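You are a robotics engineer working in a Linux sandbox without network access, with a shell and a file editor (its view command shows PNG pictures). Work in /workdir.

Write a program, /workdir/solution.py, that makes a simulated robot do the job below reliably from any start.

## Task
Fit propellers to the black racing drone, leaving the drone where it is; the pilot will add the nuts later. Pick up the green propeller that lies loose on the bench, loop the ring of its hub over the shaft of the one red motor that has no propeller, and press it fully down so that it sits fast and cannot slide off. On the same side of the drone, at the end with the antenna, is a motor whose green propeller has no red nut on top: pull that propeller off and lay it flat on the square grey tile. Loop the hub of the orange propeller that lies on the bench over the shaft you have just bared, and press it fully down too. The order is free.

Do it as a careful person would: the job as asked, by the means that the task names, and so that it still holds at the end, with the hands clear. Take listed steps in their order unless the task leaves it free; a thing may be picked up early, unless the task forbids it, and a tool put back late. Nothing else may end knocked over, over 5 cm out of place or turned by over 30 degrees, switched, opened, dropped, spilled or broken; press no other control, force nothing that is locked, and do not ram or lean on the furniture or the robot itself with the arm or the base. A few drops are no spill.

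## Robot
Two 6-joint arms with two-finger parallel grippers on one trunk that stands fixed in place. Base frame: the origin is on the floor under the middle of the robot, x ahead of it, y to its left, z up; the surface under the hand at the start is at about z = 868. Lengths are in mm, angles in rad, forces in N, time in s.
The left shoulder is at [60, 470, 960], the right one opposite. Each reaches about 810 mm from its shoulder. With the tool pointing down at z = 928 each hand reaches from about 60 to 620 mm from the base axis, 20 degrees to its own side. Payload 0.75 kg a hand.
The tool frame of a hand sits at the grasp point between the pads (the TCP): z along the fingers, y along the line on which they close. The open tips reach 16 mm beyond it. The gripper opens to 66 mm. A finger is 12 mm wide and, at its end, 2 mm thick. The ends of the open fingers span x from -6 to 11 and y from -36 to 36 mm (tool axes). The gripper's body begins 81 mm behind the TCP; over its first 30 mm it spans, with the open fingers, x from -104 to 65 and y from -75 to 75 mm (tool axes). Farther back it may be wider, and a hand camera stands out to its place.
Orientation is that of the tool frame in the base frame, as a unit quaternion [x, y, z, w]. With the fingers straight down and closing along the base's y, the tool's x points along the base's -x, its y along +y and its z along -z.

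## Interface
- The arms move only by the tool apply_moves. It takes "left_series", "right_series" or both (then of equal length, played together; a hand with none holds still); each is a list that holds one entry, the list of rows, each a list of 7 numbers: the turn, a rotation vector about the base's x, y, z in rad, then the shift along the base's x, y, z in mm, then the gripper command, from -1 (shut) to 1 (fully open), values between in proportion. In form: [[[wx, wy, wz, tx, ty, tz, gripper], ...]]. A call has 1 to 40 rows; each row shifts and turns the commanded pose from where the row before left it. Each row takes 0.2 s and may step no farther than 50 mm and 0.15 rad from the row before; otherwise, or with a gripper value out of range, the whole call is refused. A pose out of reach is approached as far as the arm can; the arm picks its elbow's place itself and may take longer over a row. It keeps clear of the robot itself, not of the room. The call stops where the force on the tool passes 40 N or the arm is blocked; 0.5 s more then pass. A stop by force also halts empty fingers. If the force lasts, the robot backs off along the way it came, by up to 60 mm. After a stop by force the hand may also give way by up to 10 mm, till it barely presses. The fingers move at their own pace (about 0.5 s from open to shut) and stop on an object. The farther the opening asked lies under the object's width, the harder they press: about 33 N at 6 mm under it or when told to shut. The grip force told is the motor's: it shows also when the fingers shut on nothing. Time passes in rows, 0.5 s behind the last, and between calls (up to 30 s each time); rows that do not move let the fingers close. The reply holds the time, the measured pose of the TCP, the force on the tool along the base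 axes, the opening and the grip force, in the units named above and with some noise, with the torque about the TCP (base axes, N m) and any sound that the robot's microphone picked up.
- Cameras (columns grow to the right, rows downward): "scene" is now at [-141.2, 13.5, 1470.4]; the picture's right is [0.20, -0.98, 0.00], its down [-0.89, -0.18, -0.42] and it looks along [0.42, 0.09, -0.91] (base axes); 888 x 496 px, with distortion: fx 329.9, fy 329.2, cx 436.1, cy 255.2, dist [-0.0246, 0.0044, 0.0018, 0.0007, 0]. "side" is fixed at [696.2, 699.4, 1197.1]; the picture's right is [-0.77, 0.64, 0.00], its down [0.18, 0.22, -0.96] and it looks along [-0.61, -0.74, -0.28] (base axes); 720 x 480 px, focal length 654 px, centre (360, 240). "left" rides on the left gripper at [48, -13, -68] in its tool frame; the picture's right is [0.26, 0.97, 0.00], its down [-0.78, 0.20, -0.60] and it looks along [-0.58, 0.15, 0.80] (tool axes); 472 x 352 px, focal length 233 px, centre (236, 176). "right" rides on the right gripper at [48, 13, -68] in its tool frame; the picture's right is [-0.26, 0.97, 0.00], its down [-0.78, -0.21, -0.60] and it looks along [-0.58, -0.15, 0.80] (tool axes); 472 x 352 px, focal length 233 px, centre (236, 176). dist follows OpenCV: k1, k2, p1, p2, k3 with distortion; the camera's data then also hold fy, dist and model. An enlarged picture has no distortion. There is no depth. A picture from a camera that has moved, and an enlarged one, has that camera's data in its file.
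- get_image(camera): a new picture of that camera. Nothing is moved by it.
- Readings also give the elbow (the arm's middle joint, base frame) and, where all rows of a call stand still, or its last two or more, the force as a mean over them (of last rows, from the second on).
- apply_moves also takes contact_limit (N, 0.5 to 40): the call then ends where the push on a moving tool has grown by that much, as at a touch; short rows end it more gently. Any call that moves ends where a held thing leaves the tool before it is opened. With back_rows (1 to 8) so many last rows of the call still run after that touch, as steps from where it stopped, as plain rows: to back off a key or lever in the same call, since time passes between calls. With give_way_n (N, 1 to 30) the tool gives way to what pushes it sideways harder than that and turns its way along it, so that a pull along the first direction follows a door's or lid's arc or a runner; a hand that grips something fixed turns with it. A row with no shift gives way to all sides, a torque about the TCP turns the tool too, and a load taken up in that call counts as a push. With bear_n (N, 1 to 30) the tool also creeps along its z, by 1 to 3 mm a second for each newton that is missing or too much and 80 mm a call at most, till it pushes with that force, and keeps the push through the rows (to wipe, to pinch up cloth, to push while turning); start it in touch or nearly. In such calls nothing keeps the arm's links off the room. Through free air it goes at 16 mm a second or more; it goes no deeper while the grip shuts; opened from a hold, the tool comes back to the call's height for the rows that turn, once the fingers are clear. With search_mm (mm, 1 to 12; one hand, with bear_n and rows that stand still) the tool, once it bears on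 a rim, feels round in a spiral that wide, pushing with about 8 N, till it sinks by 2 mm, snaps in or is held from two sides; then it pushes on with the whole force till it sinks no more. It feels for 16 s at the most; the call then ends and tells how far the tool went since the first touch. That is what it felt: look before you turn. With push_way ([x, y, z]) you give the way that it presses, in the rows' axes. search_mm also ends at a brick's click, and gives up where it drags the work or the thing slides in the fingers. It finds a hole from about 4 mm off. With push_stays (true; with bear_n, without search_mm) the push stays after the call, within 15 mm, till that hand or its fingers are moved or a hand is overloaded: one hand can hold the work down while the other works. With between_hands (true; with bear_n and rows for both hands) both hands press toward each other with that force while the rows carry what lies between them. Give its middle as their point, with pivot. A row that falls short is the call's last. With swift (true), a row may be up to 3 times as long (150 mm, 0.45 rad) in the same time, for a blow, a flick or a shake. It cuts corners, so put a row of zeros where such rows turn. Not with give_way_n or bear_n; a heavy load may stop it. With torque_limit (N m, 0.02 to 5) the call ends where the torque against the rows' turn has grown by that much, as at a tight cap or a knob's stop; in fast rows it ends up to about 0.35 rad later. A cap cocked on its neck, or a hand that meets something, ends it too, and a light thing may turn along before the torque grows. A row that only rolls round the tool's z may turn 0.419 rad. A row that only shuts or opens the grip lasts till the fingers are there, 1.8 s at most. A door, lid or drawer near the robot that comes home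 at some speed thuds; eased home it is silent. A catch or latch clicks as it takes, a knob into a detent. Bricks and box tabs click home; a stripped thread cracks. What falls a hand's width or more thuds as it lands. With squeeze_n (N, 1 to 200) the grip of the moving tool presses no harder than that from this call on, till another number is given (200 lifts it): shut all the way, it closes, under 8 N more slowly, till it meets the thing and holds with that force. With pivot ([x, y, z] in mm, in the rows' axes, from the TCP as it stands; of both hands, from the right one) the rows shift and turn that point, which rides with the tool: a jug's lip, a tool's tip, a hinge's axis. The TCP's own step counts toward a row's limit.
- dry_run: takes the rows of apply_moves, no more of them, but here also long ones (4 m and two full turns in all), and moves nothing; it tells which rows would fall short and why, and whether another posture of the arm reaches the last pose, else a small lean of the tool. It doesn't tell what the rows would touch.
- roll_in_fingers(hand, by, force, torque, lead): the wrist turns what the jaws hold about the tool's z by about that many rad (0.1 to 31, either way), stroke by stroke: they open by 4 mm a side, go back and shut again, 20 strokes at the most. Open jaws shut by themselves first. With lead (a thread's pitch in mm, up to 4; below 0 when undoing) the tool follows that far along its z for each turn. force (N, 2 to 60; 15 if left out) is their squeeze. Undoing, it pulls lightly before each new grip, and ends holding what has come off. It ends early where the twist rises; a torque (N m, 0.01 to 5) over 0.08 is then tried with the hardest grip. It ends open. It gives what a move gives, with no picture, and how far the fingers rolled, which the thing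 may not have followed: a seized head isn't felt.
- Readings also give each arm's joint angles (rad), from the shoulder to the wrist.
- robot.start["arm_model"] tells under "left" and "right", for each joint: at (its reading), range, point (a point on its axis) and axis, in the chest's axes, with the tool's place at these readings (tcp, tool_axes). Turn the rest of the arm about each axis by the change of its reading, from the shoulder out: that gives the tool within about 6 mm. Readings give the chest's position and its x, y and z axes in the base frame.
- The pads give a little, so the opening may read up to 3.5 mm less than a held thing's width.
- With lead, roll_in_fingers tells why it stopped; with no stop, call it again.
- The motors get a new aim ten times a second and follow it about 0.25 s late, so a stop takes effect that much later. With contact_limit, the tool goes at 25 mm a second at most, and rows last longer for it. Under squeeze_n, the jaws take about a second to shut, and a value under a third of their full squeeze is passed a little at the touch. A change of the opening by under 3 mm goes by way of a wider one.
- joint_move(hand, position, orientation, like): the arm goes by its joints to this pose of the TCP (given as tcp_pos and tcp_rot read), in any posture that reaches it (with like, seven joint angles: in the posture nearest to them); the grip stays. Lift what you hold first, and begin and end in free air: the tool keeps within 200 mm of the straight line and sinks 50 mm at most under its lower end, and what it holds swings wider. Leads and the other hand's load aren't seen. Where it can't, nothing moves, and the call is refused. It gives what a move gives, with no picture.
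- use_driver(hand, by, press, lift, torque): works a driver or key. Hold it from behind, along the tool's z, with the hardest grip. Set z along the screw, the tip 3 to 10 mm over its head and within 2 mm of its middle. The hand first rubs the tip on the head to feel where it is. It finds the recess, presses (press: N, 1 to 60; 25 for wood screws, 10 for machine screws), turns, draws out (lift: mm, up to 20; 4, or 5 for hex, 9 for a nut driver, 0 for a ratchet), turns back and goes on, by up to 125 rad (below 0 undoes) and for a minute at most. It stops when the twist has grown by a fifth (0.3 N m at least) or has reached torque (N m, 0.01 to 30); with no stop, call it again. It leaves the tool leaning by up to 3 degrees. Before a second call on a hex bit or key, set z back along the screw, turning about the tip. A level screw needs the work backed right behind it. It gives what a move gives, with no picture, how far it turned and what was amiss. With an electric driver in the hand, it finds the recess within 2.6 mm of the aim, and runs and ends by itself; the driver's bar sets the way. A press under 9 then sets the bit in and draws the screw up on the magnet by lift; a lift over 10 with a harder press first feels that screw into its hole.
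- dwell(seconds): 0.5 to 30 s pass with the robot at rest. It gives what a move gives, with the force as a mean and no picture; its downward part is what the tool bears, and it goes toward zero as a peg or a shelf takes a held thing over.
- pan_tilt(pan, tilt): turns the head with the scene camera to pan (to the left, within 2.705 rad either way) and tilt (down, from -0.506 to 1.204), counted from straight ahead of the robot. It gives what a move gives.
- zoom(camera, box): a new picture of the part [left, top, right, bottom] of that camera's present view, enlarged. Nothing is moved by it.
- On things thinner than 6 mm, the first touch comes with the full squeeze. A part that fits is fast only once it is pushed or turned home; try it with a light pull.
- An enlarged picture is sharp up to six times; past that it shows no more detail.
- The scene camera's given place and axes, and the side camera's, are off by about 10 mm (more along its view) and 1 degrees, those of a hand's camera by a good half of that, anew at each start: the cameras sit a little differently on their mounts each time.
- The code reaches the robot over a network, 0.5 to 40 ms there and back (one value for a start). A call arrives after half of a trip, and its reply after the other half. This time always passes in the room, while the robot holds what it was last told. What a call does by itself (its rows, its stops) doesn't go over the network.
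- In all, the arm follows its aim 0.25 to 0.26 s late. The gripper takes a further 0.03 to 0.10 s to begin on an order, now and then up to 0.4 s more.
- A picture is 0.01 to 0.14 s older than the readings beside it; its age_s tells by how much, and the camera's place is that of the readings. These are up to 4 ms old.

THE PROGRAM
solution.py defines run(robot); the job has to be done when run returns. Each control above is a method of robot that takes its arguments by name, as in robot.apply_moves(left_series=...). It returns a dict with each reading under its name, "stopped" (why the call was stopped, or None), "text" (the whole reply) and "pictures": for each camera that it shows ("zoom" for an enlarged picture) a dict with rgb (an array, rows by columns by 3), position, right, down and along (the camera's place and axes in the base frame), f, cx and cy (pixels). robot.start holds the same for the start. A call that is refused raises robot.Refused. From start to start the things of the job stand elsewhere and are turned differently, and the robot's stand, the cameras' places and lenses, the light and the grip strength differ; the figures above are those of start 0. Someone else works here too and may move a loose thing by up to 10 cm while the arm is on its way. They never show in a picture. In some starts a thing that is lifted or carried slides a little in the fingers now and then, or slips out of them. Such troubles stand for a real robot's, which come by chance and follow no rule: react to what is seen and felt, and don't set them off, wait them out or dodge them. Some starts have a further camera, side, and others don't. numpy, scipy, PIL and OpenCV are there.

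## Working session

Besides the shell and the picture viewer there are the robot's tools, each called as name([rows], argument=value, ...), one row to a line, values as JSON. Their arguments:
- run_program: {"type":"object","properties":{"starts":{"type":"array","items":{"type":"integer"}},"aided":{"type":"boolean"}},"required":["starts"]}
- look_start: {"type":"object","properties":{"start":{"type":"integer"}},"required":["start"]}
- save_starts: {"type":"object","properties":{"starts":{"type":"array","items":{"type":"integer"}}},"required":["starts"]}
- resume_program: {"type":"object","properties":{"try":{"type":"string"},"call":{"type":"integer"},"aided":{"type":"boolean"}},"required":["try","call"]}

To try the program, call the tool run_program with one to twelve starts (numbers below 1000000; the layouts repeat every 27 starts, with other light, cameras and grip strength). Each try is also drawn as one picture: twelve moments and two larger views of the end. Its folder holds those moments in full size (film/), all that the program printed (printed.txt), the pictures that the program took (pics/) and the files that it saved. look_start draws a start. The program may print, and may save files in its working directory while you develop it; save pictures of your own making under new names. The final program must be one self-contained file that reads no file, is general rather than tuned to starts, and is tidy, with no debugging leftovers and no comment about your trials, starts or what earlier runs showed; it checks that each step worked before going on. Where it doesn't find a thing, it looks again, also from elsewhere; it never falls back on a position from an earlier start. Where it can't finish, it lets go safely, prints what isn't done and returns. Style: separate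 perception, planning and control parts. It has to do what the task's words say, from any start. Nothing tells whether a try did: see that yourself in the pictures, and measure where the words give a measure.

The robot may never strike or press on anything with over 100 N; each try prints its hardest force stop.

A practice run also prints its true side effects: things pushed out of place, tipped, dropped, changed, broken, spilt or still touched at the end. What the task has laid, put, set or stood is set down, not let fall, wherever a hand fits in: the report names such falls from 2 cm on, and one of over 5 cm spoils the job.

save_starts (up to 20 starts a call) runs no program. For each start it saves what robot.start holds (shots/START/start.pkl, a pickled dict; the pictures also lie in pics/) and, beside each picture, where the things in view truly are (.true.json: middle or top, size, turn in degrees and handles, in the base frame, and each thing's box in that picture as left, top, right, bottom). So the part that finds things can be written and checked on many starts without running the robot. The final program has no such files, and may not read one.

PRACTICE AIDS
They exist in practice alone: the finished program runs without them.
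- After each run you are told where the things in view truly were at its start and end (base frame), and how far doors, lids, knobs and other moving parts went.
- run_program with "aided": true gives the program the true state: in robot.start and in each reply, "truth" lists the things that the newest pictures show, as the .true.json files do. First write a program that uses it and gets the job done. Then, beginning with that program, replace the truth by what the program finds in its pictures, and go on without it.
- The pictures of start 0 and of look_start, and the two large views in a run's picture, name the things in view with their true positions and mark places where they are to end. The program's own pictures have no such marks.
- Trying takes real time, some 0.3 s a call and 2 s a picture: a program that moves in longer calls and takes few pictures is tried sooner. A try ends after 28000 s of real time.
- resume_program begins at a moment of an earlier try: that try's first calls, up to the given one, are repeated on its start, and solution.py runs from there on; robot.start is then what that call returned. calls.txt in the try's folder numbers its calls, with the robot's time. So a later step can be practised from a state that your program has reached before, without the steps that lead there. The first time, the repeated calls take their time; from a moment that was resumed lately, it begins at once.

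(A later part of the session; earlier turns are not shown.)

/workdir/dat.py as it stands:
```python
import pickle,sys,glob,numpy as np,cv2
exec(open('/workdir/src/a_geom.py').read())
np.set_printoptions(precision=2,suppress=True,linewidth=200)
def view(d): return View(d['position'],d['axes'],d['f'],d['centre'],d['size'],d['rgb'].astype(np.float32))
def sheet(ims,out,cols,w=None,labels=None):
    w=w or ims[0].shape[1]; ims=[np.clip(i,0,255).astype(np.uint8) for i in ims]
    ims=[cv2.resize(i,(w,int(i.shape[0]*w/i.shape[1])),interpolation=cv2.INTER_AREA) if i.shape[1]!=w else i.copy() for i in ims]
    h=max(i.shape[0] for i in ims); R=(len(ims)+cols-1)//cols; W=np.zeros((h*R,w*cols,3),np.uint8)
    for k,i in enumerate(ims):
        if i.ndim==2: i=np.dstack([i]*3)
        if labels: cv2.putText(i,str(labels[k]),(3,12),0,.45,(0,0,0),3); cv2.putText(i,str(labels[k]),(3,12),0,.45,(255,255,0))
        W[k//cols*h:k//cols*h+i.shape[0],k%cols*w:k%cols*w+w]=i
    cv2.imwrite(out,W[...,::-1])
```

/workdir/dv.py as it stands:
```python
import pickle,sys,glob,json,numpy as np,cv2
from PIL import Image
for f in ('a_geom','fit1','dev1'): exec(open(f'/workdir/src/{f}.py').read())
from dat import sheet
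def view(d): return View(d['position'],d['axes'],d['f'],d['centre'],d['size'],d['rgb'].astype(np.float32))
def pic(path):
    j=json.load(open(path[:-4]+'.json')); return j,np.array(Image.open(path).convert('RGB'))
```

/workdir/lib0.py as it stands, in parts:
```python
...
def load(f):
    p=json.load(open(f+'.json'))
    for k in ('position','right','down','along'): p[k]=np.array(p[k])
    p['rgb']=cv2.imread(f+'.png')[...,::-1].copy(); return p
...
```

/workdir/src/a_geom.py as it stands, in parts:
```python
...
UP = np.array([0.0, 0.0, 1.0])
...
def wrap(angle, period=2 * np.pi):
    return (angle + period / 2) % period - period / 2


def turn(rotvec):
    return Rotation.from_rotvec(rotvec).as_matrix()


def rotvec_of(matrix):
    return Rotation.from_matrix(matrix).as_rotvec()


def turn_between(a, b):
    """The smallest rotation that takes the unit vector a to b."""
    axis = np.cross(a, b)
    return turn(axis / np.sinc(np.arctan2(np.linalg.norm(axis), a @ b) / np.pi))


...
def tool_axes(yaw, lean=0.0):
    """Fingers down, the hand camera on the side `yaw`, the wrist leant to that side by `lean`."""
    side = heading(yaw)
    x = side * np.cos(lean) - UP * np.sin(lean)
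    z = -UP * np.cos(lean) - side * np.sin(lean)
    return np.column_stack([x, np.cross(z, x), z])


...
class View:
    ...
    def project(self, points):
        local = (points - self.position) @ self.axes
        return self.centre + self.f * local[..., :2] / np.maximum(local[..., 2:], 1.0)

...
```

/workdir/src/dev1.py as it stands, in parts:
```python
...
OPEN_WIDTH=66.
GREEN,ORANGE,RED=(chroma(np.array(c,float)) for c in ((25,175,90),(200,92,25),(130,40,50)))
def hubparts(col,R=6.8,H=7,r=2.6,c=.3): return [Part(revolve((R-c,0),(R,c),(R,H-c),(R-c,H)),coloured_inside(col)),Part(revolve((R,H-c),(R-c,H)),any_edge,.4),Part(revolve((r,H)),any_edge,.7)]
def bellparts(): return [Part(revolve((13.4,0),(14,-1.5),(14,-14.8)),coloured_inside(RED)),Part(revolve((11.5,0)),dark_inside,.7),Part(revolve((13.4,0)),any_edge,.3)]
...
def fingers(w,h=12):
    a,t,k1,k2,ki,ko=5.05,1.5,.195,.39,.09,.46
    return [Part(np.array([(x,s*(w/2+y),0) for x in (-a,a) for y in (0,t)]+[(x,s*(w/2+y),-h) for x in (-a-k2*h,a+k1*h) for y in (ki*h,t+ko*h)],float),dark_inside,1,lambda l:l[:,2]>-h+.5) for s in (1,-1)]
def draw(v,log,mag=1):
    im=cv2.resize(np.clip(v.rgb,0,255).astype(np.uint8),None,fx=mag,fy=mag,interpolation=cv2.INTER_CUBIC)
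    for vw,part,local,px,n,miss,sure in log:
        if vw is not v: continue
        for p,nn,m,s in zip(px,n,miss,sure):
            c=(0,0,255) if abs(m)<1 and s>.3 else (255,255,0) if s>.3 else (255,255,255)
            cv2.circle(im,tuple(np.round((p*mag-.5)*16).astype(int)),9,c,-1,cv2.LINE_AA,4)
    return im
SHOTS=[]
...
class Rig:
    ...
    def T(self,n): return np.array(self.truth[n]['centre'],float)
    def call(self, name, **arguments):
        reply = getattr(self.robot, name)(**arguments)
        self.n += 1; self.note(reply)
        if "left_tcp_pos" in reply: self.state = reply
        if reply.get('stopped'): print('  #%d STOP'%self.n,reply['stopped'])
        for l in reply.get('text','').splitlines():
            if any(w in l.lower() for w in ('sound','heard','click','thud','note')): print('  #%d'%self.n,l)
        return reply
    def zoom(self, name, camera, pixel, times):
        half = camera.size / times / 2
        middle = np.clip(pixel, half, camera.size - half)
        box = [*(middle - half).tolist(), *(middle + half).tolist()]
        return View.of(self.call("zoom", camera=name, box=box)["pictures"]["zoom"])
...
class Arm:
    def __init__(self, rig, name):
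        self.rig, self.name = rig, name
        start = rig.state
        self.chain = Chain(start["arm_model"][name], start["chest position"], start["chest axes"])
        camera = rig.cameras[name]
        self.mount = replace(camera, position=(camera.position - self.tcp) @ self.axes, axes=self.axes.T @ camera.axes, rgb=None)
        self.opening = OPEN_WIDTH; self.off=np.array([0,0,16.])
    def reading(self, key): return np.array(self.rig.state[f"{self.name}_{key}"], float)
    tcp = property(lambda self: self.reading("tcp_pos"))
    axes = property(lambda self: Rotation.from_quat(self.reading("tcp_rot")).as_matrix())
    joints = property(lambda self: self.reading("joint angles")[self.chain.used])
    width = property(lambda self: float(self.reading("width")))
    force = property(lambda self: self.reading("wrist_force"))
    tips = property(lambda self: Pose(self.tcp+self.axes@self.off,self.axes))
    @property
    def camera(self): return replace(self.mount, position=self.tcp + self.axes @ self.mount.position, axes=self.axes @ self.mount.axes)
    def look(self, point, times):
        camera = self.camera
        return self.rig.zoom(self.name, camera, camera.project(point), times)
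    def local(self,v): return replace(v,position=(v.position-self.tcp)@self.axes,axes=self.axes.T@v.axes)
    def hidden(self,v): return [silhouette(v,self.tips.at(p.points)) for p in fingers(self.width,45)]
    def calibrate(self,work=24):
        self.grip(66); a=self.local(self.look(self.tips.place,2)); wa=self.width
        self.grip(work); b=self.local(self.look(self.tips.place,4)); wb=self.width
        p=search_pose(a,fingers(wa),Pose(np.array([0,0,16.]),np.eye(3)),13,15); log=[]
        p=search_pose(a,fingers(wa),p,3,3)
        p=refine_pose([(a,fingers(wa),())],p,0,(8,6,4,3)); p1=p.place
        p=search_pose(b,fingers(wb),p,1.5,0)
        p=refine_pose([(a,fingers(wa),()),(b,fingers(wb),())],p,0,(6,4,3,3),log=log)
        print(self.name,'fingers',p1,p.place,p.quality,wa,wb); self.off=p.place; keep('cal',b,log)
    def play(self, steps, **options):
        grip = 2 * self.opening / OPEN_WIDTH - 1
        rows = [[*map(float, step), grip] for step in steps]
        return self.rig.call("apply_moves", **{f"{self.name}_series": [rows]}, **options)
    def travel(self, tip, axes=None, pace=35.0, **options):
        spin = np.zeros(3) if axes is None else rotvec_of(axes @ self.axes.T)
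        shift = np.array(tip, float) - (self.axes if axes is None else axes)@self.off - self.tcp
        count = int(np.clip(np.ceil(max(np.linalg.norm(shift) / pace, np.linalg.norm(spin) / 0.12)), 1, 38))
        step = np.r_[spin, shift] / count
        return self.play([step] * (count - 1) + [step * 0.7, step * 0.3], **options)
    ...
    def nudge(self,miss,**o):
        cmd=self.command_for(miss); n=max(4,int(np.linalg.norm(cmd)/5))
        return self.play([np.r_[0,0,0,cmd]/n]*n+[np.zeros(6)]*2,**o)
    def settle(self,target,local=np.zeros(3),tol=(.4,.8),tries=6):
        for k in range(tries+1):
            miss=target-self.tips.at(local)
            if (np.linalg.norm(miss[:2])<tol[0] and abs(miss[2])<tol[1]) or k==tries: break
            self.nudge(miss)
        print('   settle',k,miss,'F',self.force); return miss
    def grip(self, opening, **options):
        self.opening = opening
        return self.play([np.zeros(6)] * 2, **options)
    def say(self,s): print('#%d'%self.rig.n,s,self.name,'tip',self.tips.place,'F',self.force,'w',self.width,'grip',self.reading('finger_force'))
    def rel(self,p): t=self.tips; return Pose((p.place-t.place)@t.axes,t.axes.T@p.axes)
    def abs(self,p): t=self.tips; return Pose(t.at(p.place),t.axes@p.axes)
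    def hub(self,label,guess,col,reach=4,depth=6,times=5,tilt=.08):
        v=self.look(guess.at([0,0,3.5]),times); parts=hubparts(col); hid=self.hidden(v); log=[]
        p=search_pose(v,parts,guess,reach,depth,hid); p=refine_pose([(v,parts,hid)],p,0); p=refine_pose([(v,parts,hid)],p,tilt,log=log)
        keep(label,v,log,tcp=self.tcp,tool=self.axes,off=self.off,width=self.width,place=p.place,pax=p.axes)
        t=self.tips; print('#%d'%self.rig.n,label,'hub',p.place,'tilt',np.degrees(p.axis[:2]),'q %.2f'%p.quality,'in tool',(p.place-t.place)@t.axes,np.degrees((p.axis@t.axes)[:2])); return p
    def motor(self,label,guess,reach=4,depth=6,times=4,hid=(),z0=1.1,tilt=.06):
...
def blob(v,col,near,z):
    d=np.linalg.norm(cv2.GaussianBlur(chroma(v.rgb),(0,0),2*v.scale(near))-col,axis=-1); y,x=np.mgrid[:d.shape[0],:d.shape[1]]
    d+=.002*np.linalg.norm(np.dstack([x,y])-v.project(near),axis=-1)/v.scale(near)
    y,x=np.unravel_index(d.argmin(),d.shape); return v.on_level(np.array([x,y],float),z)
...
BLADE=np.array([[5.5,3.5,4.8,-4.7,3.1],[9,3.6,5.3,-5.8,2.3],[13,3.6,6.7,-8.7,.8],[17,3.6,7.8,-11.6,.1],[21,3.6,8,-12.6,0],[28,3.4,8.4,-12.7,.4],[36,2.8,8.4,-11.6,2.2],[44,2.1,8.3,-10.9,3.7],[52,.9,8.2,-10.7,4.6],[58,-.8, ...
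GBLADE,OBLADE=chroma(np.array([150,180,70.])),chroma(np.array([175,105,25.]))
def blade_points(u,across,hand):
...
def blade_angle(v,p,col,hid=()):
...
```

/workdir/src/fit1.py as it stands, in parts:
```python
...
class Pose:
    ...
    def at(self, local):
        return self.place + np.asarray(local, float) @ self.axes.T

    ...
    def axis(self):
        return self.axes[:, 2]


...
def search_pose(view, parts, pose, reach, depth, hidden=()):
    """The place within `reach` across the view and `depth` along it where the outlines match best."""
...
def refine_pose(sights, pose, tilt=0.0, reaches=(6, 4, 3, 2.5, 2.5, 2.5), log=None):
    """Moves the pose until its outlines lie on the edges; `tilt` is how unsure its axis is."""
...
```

View /workdir/runs/014_start4/sheet0.jpg

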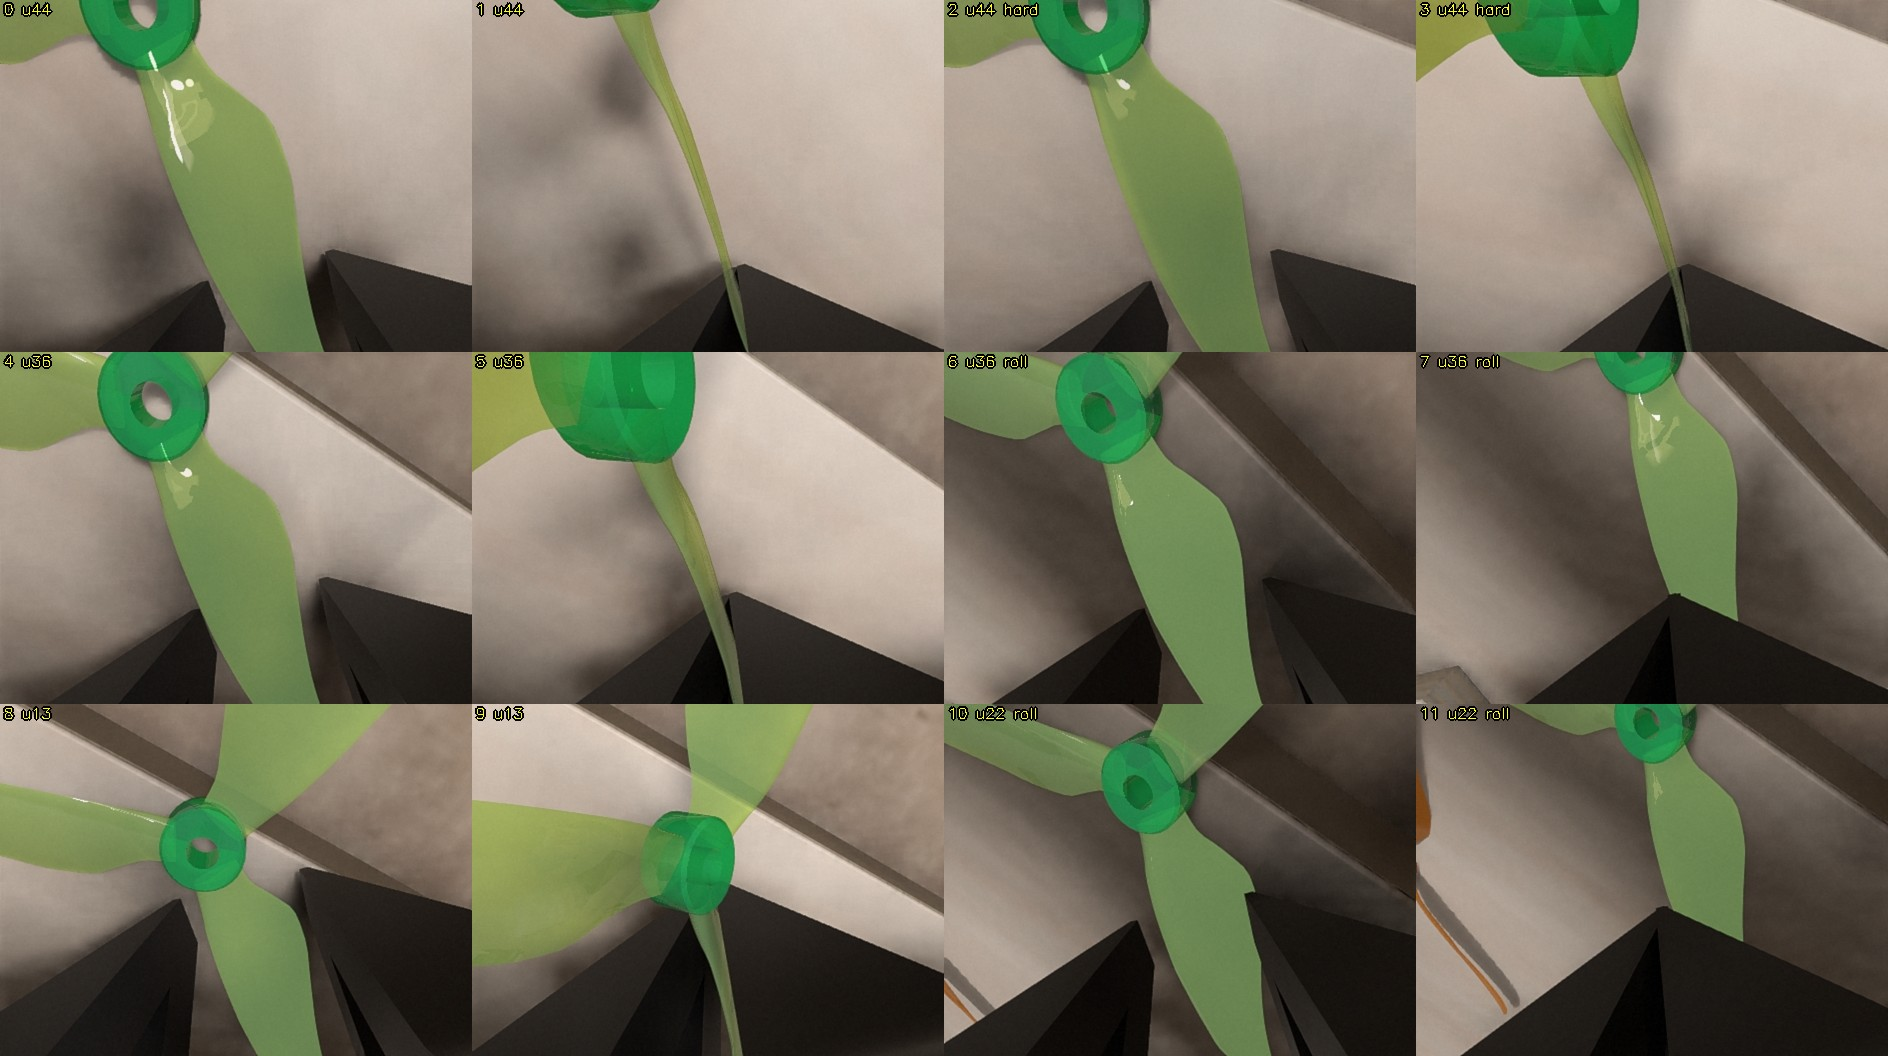

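```bash
cd /workdir && cat > t5.py <<'E'
from dv import *
st=pickle.load(open('shots/4/start.pkl','rb'))
class Rb: start=st
R=Rig(Rb).right; ims=[]; V=[]
fs=sorted(glob.glob('runs/014_start4/pics/*zoom.png'))[:2]
for f,w in zip(fs,(66.1,21.7)):
    j,im=pic(f); v=replace(R.mount,f=j['f'],centre=np.array([j['cx'],j['cy']]),rgb=im.astype(np.float32)); V.append((v,w))
for v,w in V:
    p=search_pose(v,fingers(w),Pose(np.array([5,2,9.]),np.eye(3)),5,6); print(p.place,p.quality); log=[]
    p=refine_pose([(v,fingers(w),())],p,0,(8,6,4,3),log=log); print(p.place,p.quality,v.project(p.place)); ims.append(draw(v,log,2))
sheet(ims,'v/a.png',2)
E
python3 t5.py
```

```text
[6.77 1.39 7.68] 0.7000993650848877
[6.71 1.66 7.  ] 0.6634546354808638 [234.97 168.3 ]
[6.4  1.65 7.47] 0.8576257941382259
[6.51 1.62 7.57] 0.8162091486330884 [234.19 159.41]
```

View /workdir/v/a.png

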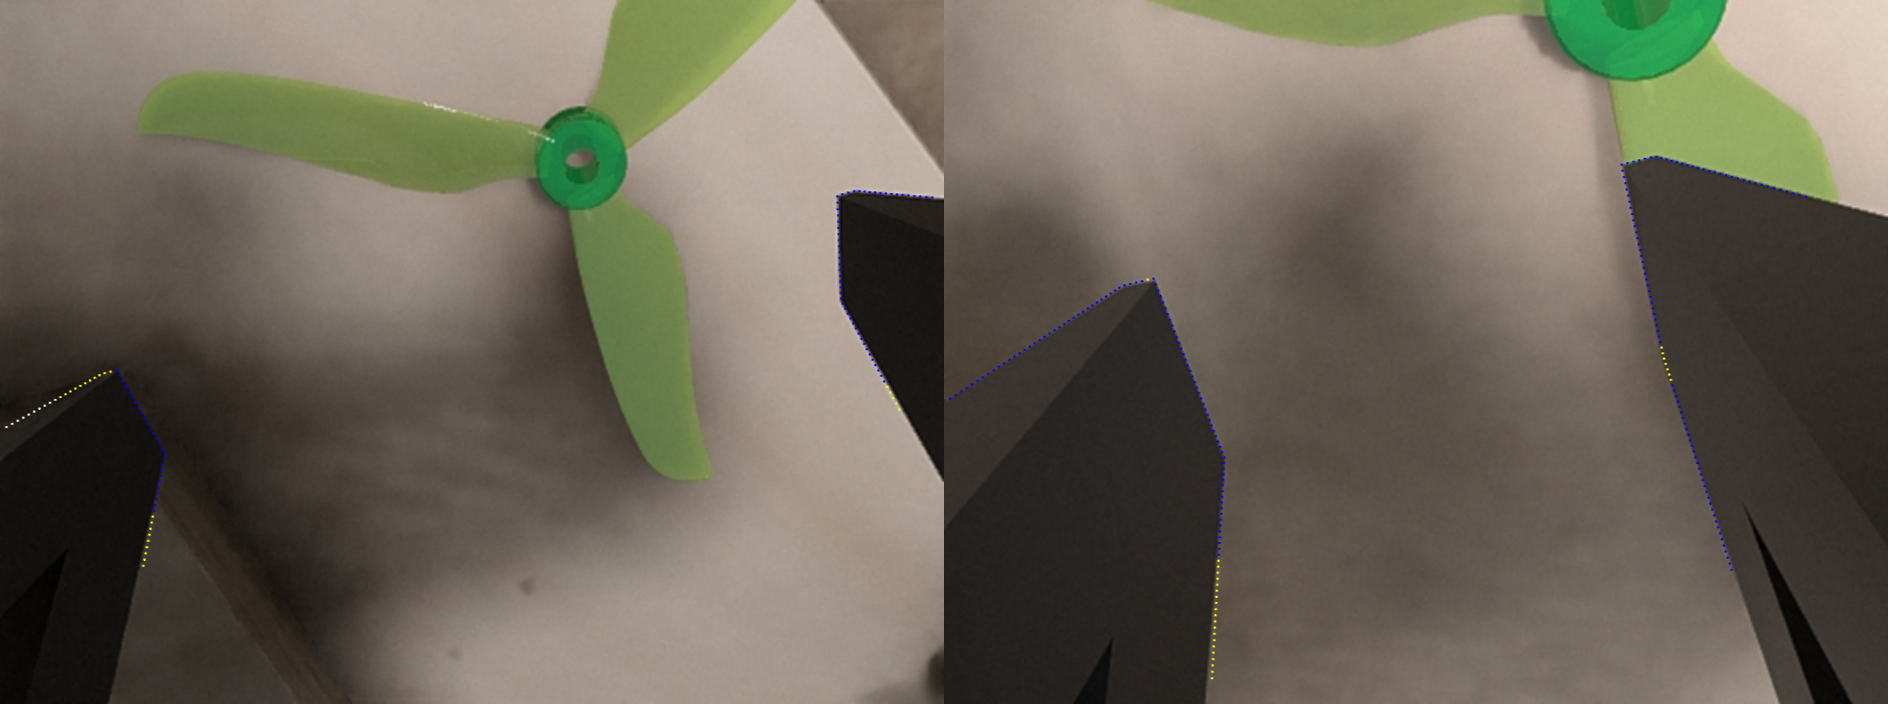

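```bash
cd /workdir && python3 - <<'E'
s=open('src/dev1.py').read()
s=s.replace('''    tcp = property(lambda self: self.reading("tcp_pos"))
    axes = property(lambda self: Rotation.from_quat(self.reading("tcp_rot")).as_matrix())
''','''    def read(self): self.tcp=self.reading("tcp_pos"); self.axes=Rotation.from_quat(self.reading("tcp_rot")).as_matrix()
''')
s=s.replace('''        if "left_tcp_pos" in reply: self.state = reply''','''        if "left_tcp_pos" in reply: self.state = reply; self.left.read(); self.right.read()''')
s=s.replace('''        camera = rig.cameras[name]
''','''        camera = rig.cameras[name]; self.read()
''')
s=s.replace('''        return self.rig.zoom(self.name, camera, camera.project(point), times)
''','''        v=self.rig.zoom(self.name, camera, camera.project(point), times); old=self.tips.place
        self.axes=v.axes@self.mount.axes.T; self.tcp=v.position-self.axes@self.mount.position; self.drift=self.tips.place-old
        return v
''')
s=s.replace("np.degrees((p.axis@t.axes)[:2])); return p","np.degrees((p.axis@t.axes)[:2]),'drift',self.drift); return p")
open('src/dev1.py','w').write(s)
E
cat > tmp.py <<'E'
from dv import *
M=[]
for k in range(40):
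    st=pickle.load(open(f'shots/{k}/start.pkl','rb'))
    class Rb: start=st
    R=Rig(Rb).right; M.append(np.r_[R.mount.position,rotvec_of(R.mount.axes)*1e3,R.mount.f])
print(np.mean(M,0),np.std(M,0))
E
python3 tmp.py
cat > src/exp2.py <<'E'
def job(rig):
    L,R=rig.left,rig.right
    L.travel([330,300,1120]); 
    green=rig.T('front left propeller')-[1.7,12.9,5]
    yaw=np.radians(240); A=tool_axes(yaw)
    R.travel([*R.tips.place[:2],1090]); R.travel(green+[0,0,200],A); R.travel(green+[30,-40,110],A); R.calibrate(17.5); SHOTS.pop();  R.travel(green+[0,0,55],A)
    h=Pose(green,np.eye(3))
    for name,w,e,dl,z,sq in (('top',4,0,0,5,0),('e0',16.5,0,0,4,4),('e2',16.5,2,12,4,4),('e3',16.5,3,12,3.5,4),('e4',16.5,4,8,3.5,4),('e3 30',16.5,3,25,3.5,4)):
        print('=====',name); R.grip(17)
        v=R.look(h.place,2); h=R.hub('far',Pose(blob(v,GREEN,h.place,h.place[2]+4)-[0,0,4],np.eye(3)),GREEN,4,25,4); SHOTS.pop(); a,hand=blade_angle(v,h,GBLADE,R.hidden(v))
        yaw=np.radians(235); yaw+=wrap(a+np.pi/3+hand*np.radians(dl)-yaw,2*np.pi/3)
        A=turn_between(UP,h.axis)@tool_axes(yaw); loc=np.array([e,0,0.])
        R.travel(h.at([0,0,40])-A@loc,A,pace=10); R.travel(h.at([0,0,22])-A@loc,A,pace=10); h=R.hub('near',h,GREEN); SHOTS.pop(); R.grip(w)
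        R.settle(h.at([0,0,11]),loc,tries=3); h=R.hub('nearer',h,GREEN); SHOTS.pop()
        R.settle(h.at([0,0,8.5]),loc,tries=3); h=R.hub('nearest',h,GREEN); SHOTS.pop()
        R.nudge(h.at([0,0,z])-R.tips.at(loc)); R.say('down'); h=R.hub(name+' down',h,GREEN)
        if sq:
            R.grip(0,squeeze_n=sq); R.say('shut'); h=R.hub('shut',h,GREEN,tilt=.2); rel=R.rel(h)
            R.nudge(8*UP); R.play([[0]*6]*20); R.say('up'); g=R.hub('up',R.abs(rel),GREEN,8,tilt=.2)
            R.nudge(-7*UP); R.grip(17.5)
        R.nudge(15*UP); R.travel(h.at([0,0,55]))
E
cat src/a_geom.py src/fit1.py src/dev1.py src/exp2.py > solution.py
```

```text
[  47.51   12.75  -67.97 -447.95 -583.01 1759.03  232.9 ] [0.72 0.63 0.34 1.23 1.46 0.8  0.  ]
```

run_program(starts=[4], aided=true)

```text
start 4: the program ran to its end; ended at 196 s after 154 calls; force stops 0; side effects: none; picture: runs/015_start4/film.png
truly, at the start (base frame, mm): front left motor middle [183.0, 89.0, 889.0], turned to -0.0 degrees (shut 0.0, open 360.0); rear left propeller middle [310.0, -25.0, 901.0], turned -90.0 degrees; fireproof tile middle [299.0, 375.0, 871.0], turned -90.0 degrees; rear left motor middle [298.0, -30.0, 889.0], turned to -0.0 degrees (shut 0.0, open 360.0); drone antenna middle [404.0, 40.0, 940.0], turned -135.0 degrees; racing drone middle [321.0, 99.0, 887.0], turned -135.0 degrees; rear right propeller nut middle [448.0, 112.0, 908.0], turned -90.0 degrees; front right propeller nut middle [357.0, 244.0, 905.0], turned -85.0 degrees; front right propeller middle [350.0, 255.0, 899.0], turned -85.0 degrees; rear right propeller middle [447.0, 97.0, 901.0], turned -90.0 degrees; front right motor middle [345.0, 239.0, 890.0], turned to -0.0 degrees (shut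 0.0, open 360.0); rear right motor middle [448.0, 112.0, 889.0], turned to -0.0 degrees (shut 0.0, open 360.0); drone battery socket middle [396.0, 11.0, 889.0], turned to -0.0 degrees (shut 0.0, open 25.0); tape wad middle [485.0, 151.0, 871.0], turned -90.0 degrees; front left propeller middle [305.0, -172.0, 873.0], turned -30.0 degrees; sanding sponge middle [529.0, 215.0, 881.0]
truly, at the end (base frame, mm): front left motor middle [183.0, 89.0, 889.0], turned to -0.0 degrees (shut 0.0, open 360.0); rear left propeller middle [310.0, -25.0, 901.0], turned -90.0 degrees; fireproof tile middle [299.0, 375.0, 871.0], turned -90.0 degrees; rear left motor middle [298.0, -30.0, 889.0], turned to -0.0 degrees (shut 0.0, open 360.0); front left propeller middle [291.0, -199.0, 873.0], turned -42.0 degrees; anticlockwise spare propeller middle [339.0, -285.0, 873.0], turned -90.0 degrees; plywood strip middle [452.0, -134.0, 877.0], turned -117.0 degrees; tape measure middle [504.0, -196.0, 881.0], turned -114.0 degrees; drone battery socket middle [396.0, 11.0, 889.0], turned to -0.0 degrees (shut 0.0, open 25.0); front right propeller nut middle [357.0, 244.0, 905.0], turned -85.0 degrees; front right propeller middle [350.0, 255.0, 899.0], turned -85.0 degrees; front right motor middle [345.0, 239.0, 890.0], turned to -0.0 degrees (shut 0.0, open 360.0); drone antenna middle [404.0, 40.0, 940.0], turned -135.0 degrees; masking tape roll middle [555.0, -128.0, 884.0], turned -90.0 degrees; racing drone middle [321.0, 99.0, 887.0], turned -135.0 degrees; rear right propeller nut middle [448.0, 112.0, 908.0], turned -90.0 degrees
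truly, parts that move: front left motor turns from 0 (shut) to 360 (open) degrees: -0 at the start, -0 to -0 on the way, -0 at the end; rear left motor turns from 0 (shut) to 360 (open) degrees: -0 at the start, -0 to -0 on the way, -0 at the end; front right motor turns from 0 (shut) to 360 (open) degrees: -0 at the start, -0 to -0 on the way, -0 at the end; rear right motor turns from 0 (shut) to 360 (open) degrees: -0 at the start, -0 to -0 on the way, -0 at the end; drone battery socket turns from 0 (shut) to 25 (open) degrees: -0 at the start, -0 to -0 on the way, -0 at the end
ft [0.  0.1 0. ]
   blades 0.38 84.5 1; 0.83 72.5 -1;
#110 near hub [ 283.68 -195.74  875.48] tilt [ 0.62 -1.11] q 0.80 in tool [ 7.26  2.35 31.77] [-2.06 -1.22] drift [0.46 0.63 0.09]
   settle 3 [0.28 0.97 1.49] F [-5.8 -6.  -0.6]
#115 nearer hub [ 283.84 -196.48  876.02] tilt [-0.21 -1.56] q 0.72 in tool [4.57 0.05 8.96] [-0.84 -0.26] drift [0.48 0.6  0.01]
   settle 2 [-0.31 -0.01 -0.05] F [0.9 2.1 3.9]
#118 nearest hub [ 283.81 -196.32  876.04] tilt [-0.2  -1.56] q 0.73 in tool [5.02 0.8  8.62] [-0.98 -0.31] drift [0.7  0.61 0.13]
#119 down right tip [ 286.43 -192.32  880.23] F [ 4.5  4.7 11.5] w 17.1 grip 0.2
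#120 e4 down hub [ 283.82 -196.76  876.03] tilt [-0.36 -1.45] q 0.71 in tool [6.5  0.91 3.73] [-1.82 -0.31] drift [ 0.91  0.84 -0.11]
#121 shut right tip [ 285.03 -191.12  879.43] F [ 0.6  0.2 10.2] w 10.8 grip 2.5
#122 shut hub [ 282.75 -197.49  875.88] tilt [-0.24 -1.22] q 0.66 in tool [ 7.86 -0.16  3.12] [-2.12 -0.29] drift [0.87 0.62 0.02]
#124 up right tip [ 284.98 -192.36  886.91] F [-3.  -3.3 -3.8] w 8.8 grip 12.6
#125 up hub [ 281.97 -199.76  883.08] tilt [-1.09  1.69] q 0.69 in tool [ 8.81 -0.26  3.43] [-2.8   2.09] drift [ 0.56  0.54 -0.14]
===== e3 30
#132 far hub [ 282.99 -196.61  874.89] tilt [ 0.33 -1.2 ] q 0.80 in tool [ 1.87  0.02 56.57] [ 0.07 -0.2 ] drift [0.01 0.   0.1 ]
   blades 0.38 71.5 1; 0.81 60.5 -1;
#135 near hub [ 282.01 -197.08  875.82] tilt [ 0.66 -1.29] q 0.82 in tool [ 4.89  2.95 22.85] [-0.58 -0.62] drift [0.25 0.16 0.15]
   settle 3 [1.07 0.45 1.61] F [ -9.7 -10.2  -2.4]
#140 nearer hub [ 282.31 -197.2   875.78] tilt [ 0.86 -1.19] q 0.78 in tool [ 2.26 -0.61  9.15] [-0.25 -0.48] drift [ 0.34  0.51 -0.25]
   settle 2 [0.08 0.11 0.46] F [-5.5 -8.8  2.2]
#143 nearest hub [ 282.14 -197.34  876.14] tilt [ 0.95 -1.18] q 0.78 in tool [ 3.51 -0.01  7.64] [-0.24 -0.53] drift [ 0.26  0.34 -0.03]
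#144 down right tip [ 286.48 -193.77  882.22] F [ 7.8  6.5 11.9] w 17.5 grip 0.5
#145 e3 30 down hub [ 282.27 -197.56  875.86] tilt [ 1.12 -1.25] q 0.77 in tool [ 6.28 -0.94  6.19] [-1.21 -0.48] drift [ 0.36  0.43 -0.04]
#146 shut right tip [ 285.71 -193.49  881.81] F [3.7 3.2 9.5] w 13.3 grip 2.2
#147 shut hub [ 280.41 -197.49  876.41] tilt [ 3.2  -0.05] q 0.74 in tool [ 7.14 -0.5   5.31] [-3.73 -0.69] drift [0.21 0.39 0.07]
#149 up right tip [ 284.95 -195.15  890.11] F [-3.  -2.6 -3.6] w 0.0 grip 12.7
#150 up hub [ 275.28 -201.62  875.66] tilt [ 0.89 -1.2 ] q 0.88 in tool [11.98 -0.16 14.74] [ 0.6  -0.66] drift [0.28 0.51 0.16]
```

```bash
cd /workdir && grep -v -e settle -e blades -e ' far ' -e ' near ' -e nearer runs/015_start4/printed.txt | head -36 | sed 's/hub \[.*q /q /' | cut -c1-140
```

```text
right fingers [6.73 1.64 7.03] [6.73 1.62 7.1 ] 0.5998367263909874 66.1 17.8
===== top
#24 nearest q 0.62 in tool [0.96 0.17 8.52] [0.84 0.45] drift [ 0.52  0.54 -0.07]
#25 down right tip [ 292.25 -177.7   884.3 ] F [ 5.6  5.8 16.1] w 3.1 grip 0.1
#26 top down q 0.63 in tool [1.6  0.28 8.17] [0.34 0.25] drift [ 0.26  0.68 -0.22]
===== e0
#43 nearest q 0.71 in tool [1.63 1.2  8.89] [-0.54  0.09] drift [0.33 0.94 0.03]
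#44 down right tip [ 290.94 -180.18  883.77] F [ 7.9  6.7 12.7] w 17.1 grip 0.1
#45 e0 down q 0.70 in tool [1.78 0.73 7.41] [-0.89  0.16] drift [0.76 0.7  0.05]
#46 shut right tip [ 290.15 -179.44  882.73] F [3.8 3.8 7.6] w 11.2 grip 18.0
#47 shut q 0.75 in tool [5.81 0.21 6.26] [-2.89 -0.31] drift [ 0.61  0.61 -0.05]
#49 up right tip [ 289.11 -179.84  890.19] F [-1.7 -2.4 -5.1] w 11.5 grip 3.5
#50 up q 0.73 in tool [ 5.89 -0.13  6.99] [-4.46  0.28] drift [0.4  0.45 0.15]
===== e2
#68 nearest q 0.76 in tool [2.8  0.01 9.12] [-0.78  0.14] drift [ 0.72  0.63 -0.21]
#69 down right tip [ 289.95 -181.03  881.9 ] F [ 1.4  4.  10.3] w 17.1 grip 0.0
#70 e2 down q 0.74 in tool [4.74 0.84 5.73] [-1.69 -0.18] drift [0.6  1.01 0.13]
#71 shut right tip [ 289.97 -180.72  881.18] F [ 4.4  6.4 11.4] w 12.2 grip 2.8
#72 shut q 0.71 in tool [5.99 0.24 4.94] [-1.91 -0.35] drift [ 0.67  0.63 -0.13]
#74 up right tip [ 289.15 -182.27  888.56] F [-3.6 -2.7 -4.2] w 12.2 grip 2.3
#75 up q 0.72 in tool [6.13 0.17 4.97] [-2.28  0.19] drift [0.49 0.95 0.05]
===== e3
#93 nearest q 0.73 in tool [4.22 0.11 8.69] [-2.06 -0.28] drift [0.47 0.69 0.13]
#94 down right tip [ 289.96 -183.79  881.45] F [3.1 4.4 8.8] w 17.5 grip 0.2
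#95 e3 down q 0.73 in tool [5.68 0.55 5.19] [-2.87 -0.57] drift [0.76 0.57 0.05]
#96 shut right tip [ 289.57 -183.9   881.06] F [-0.6 -1.   7.4] w 12.2 grip 4.2
#97 shut q 0.71 in tool [6.37 0.25 4.79] [-2.9  -0.63] drift [0.77 0.57 0.1 ]
  #98 STOP stopped in row 4 (right hand): the held thing left the tool; the commanded pose is now the measured one
#99 up right tip [ 289.73 -185.49  883.94] F [3.3 4.8 3.3] w 3.1 grip 3.1
#100 up q 0.83 in tool [14.82  2.76  6.07] [-7.55 -4.56] drift [0.5  0.81 0.06]
===== e4
#118 nearest q 0.73 in tool [5.02 0.8  8.62] [-0.98 -0.31] drift [0.7  0.61 0.13]
#119 down right tip [ 286.43 -192.32  880.23] F [ 4.5  4.7 11.5] w 17.1 grip 0.2
#120 e4 down q 0.71 in tool [6.5  0.91 3.73] [-1.82 -0.31] drift [ 0.91  0.84 -0.11]
#121 shut right tip [ 285.03 -191.12  879.43] F [ 0.6  0.2 10.2] w 10.8 grip 2.5
#122 shut q 0.66 in tool [ 7.86 -0.16  3.12] [-2.12 -0.29] drift [0.87 0.62 0.02]
```

View /workdir/runs/015_start4/sheet0.jpg

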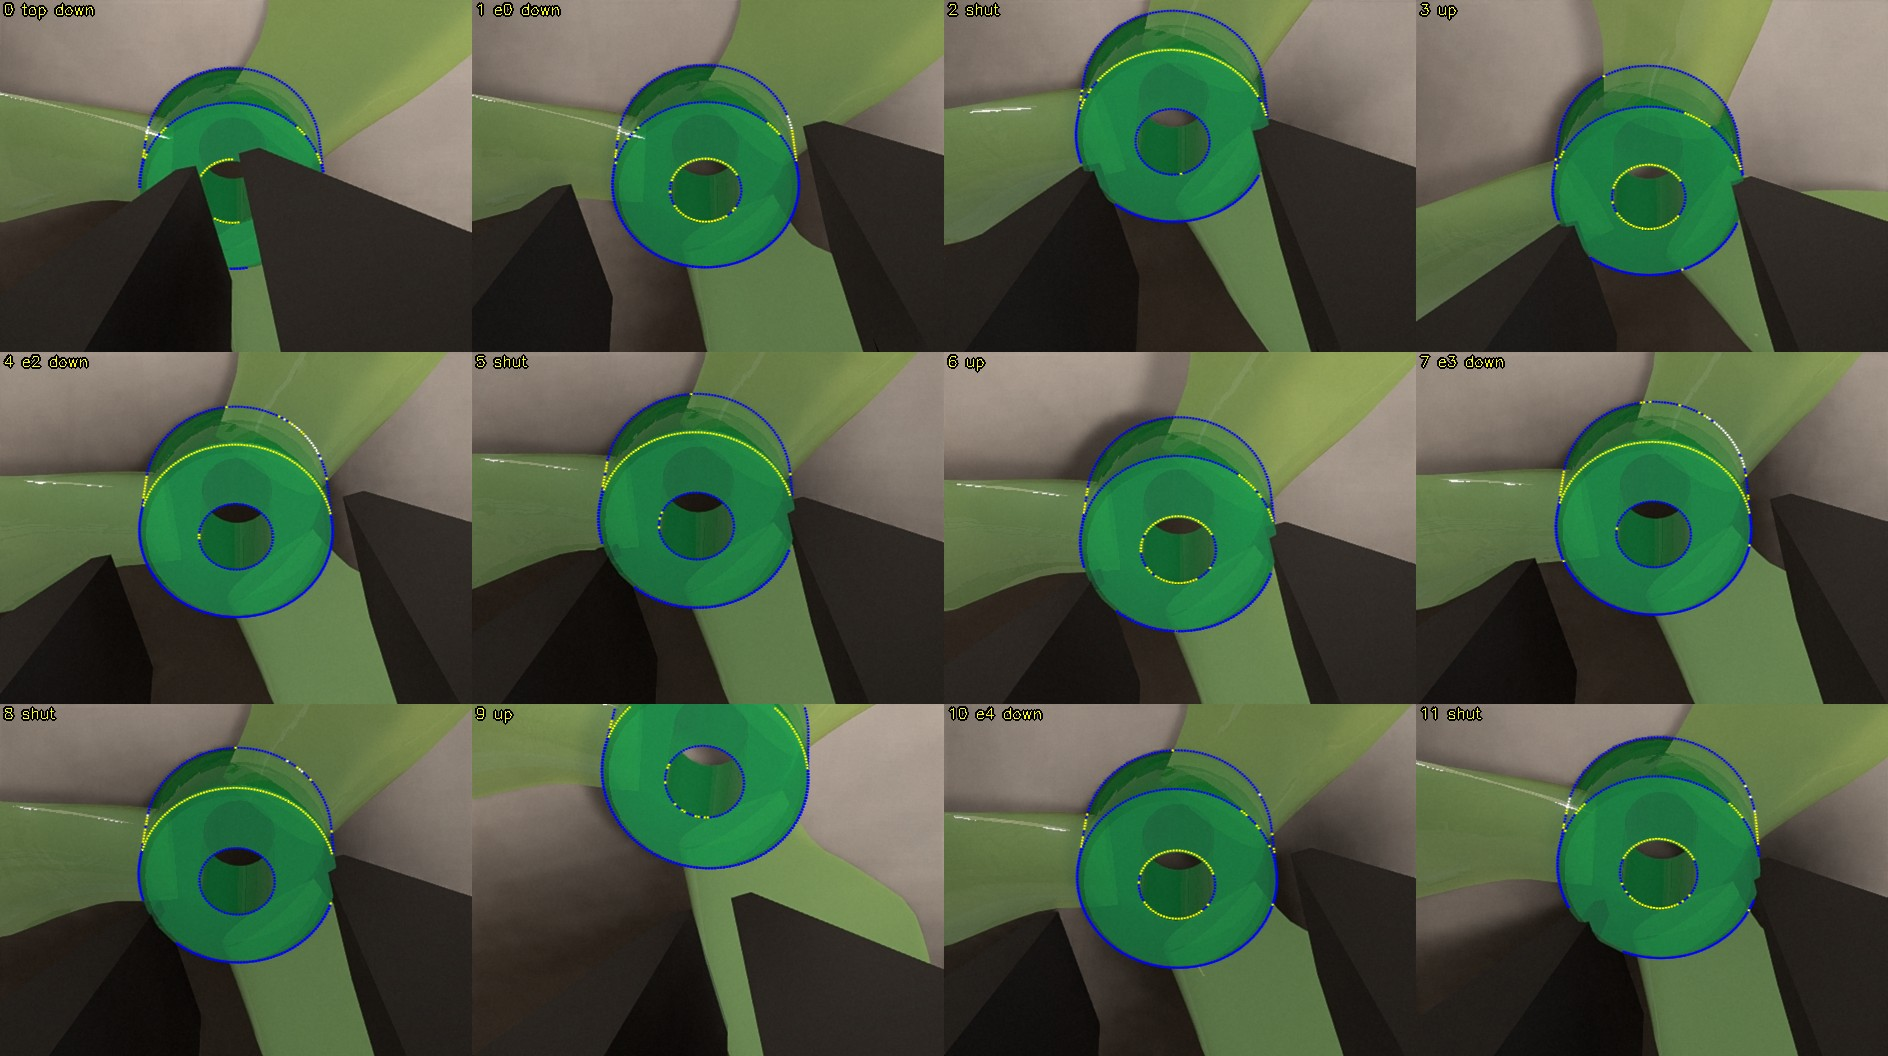

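```bash
cd /workdir && python3 - <<'E'
s=open('src/dev1.py').read()
s=s.replace("R=6.8,H=7,r=2.6,c=.3","R=6.67,H=6.87,r=2.55,c=.3")
s=s.replace("GBLADE,OBLADE=","BLADE*=.981\nGBLADE,OBLADE=")
s=s.replace('''        self.axes=v.axes@self.mount.axes.T;''','''        self.seen.append(np.r_[(v.position-self.tcp)@self.axes,rotvec_of(self.axes.T@v.axes@self.mount0.T)]); m=np.median(self.seen,0)
        if self.learn: self.mount=replace(self.mount,position=m[:3],axes=turn(m[3:])@self.mount0)
        self.axes=v.axes@self.mount.axes.T;''')
s=s.replace("self.opening = OPEN_WIDTH;","self.seen=[]; self.learn=True; self.mount0=self.mount.axes; self.opening = OPEN_WIDTH;")
s=s.replace("self.grip(66); a=self.local(self.look(self.tips.place,2)); wa=self.width","self.grip(66); self.rig.call('dwell',seconds=2); a=self.local(self.look(self.tips.place,1.7)); wa=self.width; self.learn=False")
open('src/dev1.py','w').write(s)
E
cat > src/exp2.py <<'E'
def job(rig):
    L,R=rig.left,rig.right
    L.travel([330,300,1120]); 
    green=rig.T('front left propeller')-[1.7,12.9,5]
    yaw=np.radians(240); A=tool_axes(yaw)
    R.travel([*R.tips.place[:2],1090]); R.travel(green+[0,0,200],A); R.travel(green+[30,-40,110],A); R.calibrate(17.5); SHOTS.pop(); print(R.mount.position); R.travel(green+[0,0,55],A)
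    h=Pose(green,np.eye(3))
    for name,e,dl,z,lean,w in (('-25',-.5,7,3,-25,11),('-35',-1,7,3,-35,11),('-15',0,7,3,-15,11),('+15',0,7,3,15,11),('+25',.5,7,3,25,11),('+35',1,7,3,35,11)):
        print('=====',name); R.grip(17)
        v=R.look(h.place,2); h=R.hub('far',Pose(blob(v,GREEN,h.place,h.place[2]+4)-[0,0,4],np.eye(3)),GREEN,4,25,4); SHOTS.pop(); a,hand=blade_angle(v,h,GBLADE,R.hidden(v))
        yaw=np.radians(235); yaw+=wrap(a+np.pi/3*(lean<0)+hand*np.radians(dl)-yaw,2*np.pi/3)
        A=turn_between(UP,h.axis)@tool_axes(yaw,np.radians(lean)); loc=np.array([e,0,0.])
        R.travel(h.at([0,0,40])-A@loc,A,pace=10); R.travel(h.at([0,0,25])-A@loc,A,pace=10); h=R.hub('near',h,GREEN,10,10,4); SHOTS.pop()
        R.settle(h.at([0,0,13]),loc,tries=3); h=R.hub('nearer',h,GREEN); SHOTS.pop()
        R.settle(h.at([0,0,9]),loc,tries=3); h=R.hub('nearest',h,GREEN); SHOTS.pop(); cross(R,h)
        R.nudge(h.at([0,0,z])-R.tips.at(loc)); R.say('down'); h=R.hub(name+' down',h,GREEN); SHOTS.pop(); cross(R,h)
        R.grip(w); R.say('shut'); h=R.hub(name+' shut',h,GREEN,tilt=.2); rel=R.rel(h); cross(R,h)
        R.nudge(8*UP); R.play([[0]*6]*20); R.say('up'); g=R.hub('up',R.abs(rel),GREEN,8,tilt=.2); cross(R,g)
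        R.nudge(-7*UP); R.grip(17.5)
        R.nudge(15*UP); R.travel(h.at([0,0,55]),tool_axes(yaw))
def cross(R,h):
    r=R.rel(h); z=-r.place[2]/r.axis[2]; print('      edge crosses at z=%.2f e=%.2f y=%.2f'%(z,*r.at([0,0,z])[:2]),'tilt',np.degrees(np.arcsin(r.axis[:2])),'q %.2f'%h.quality,R.drift)
E
cat src/a_geom.py src/fit1.py src/dev1.py src/exp2.py > solution.py
```

```text
(no output)
```

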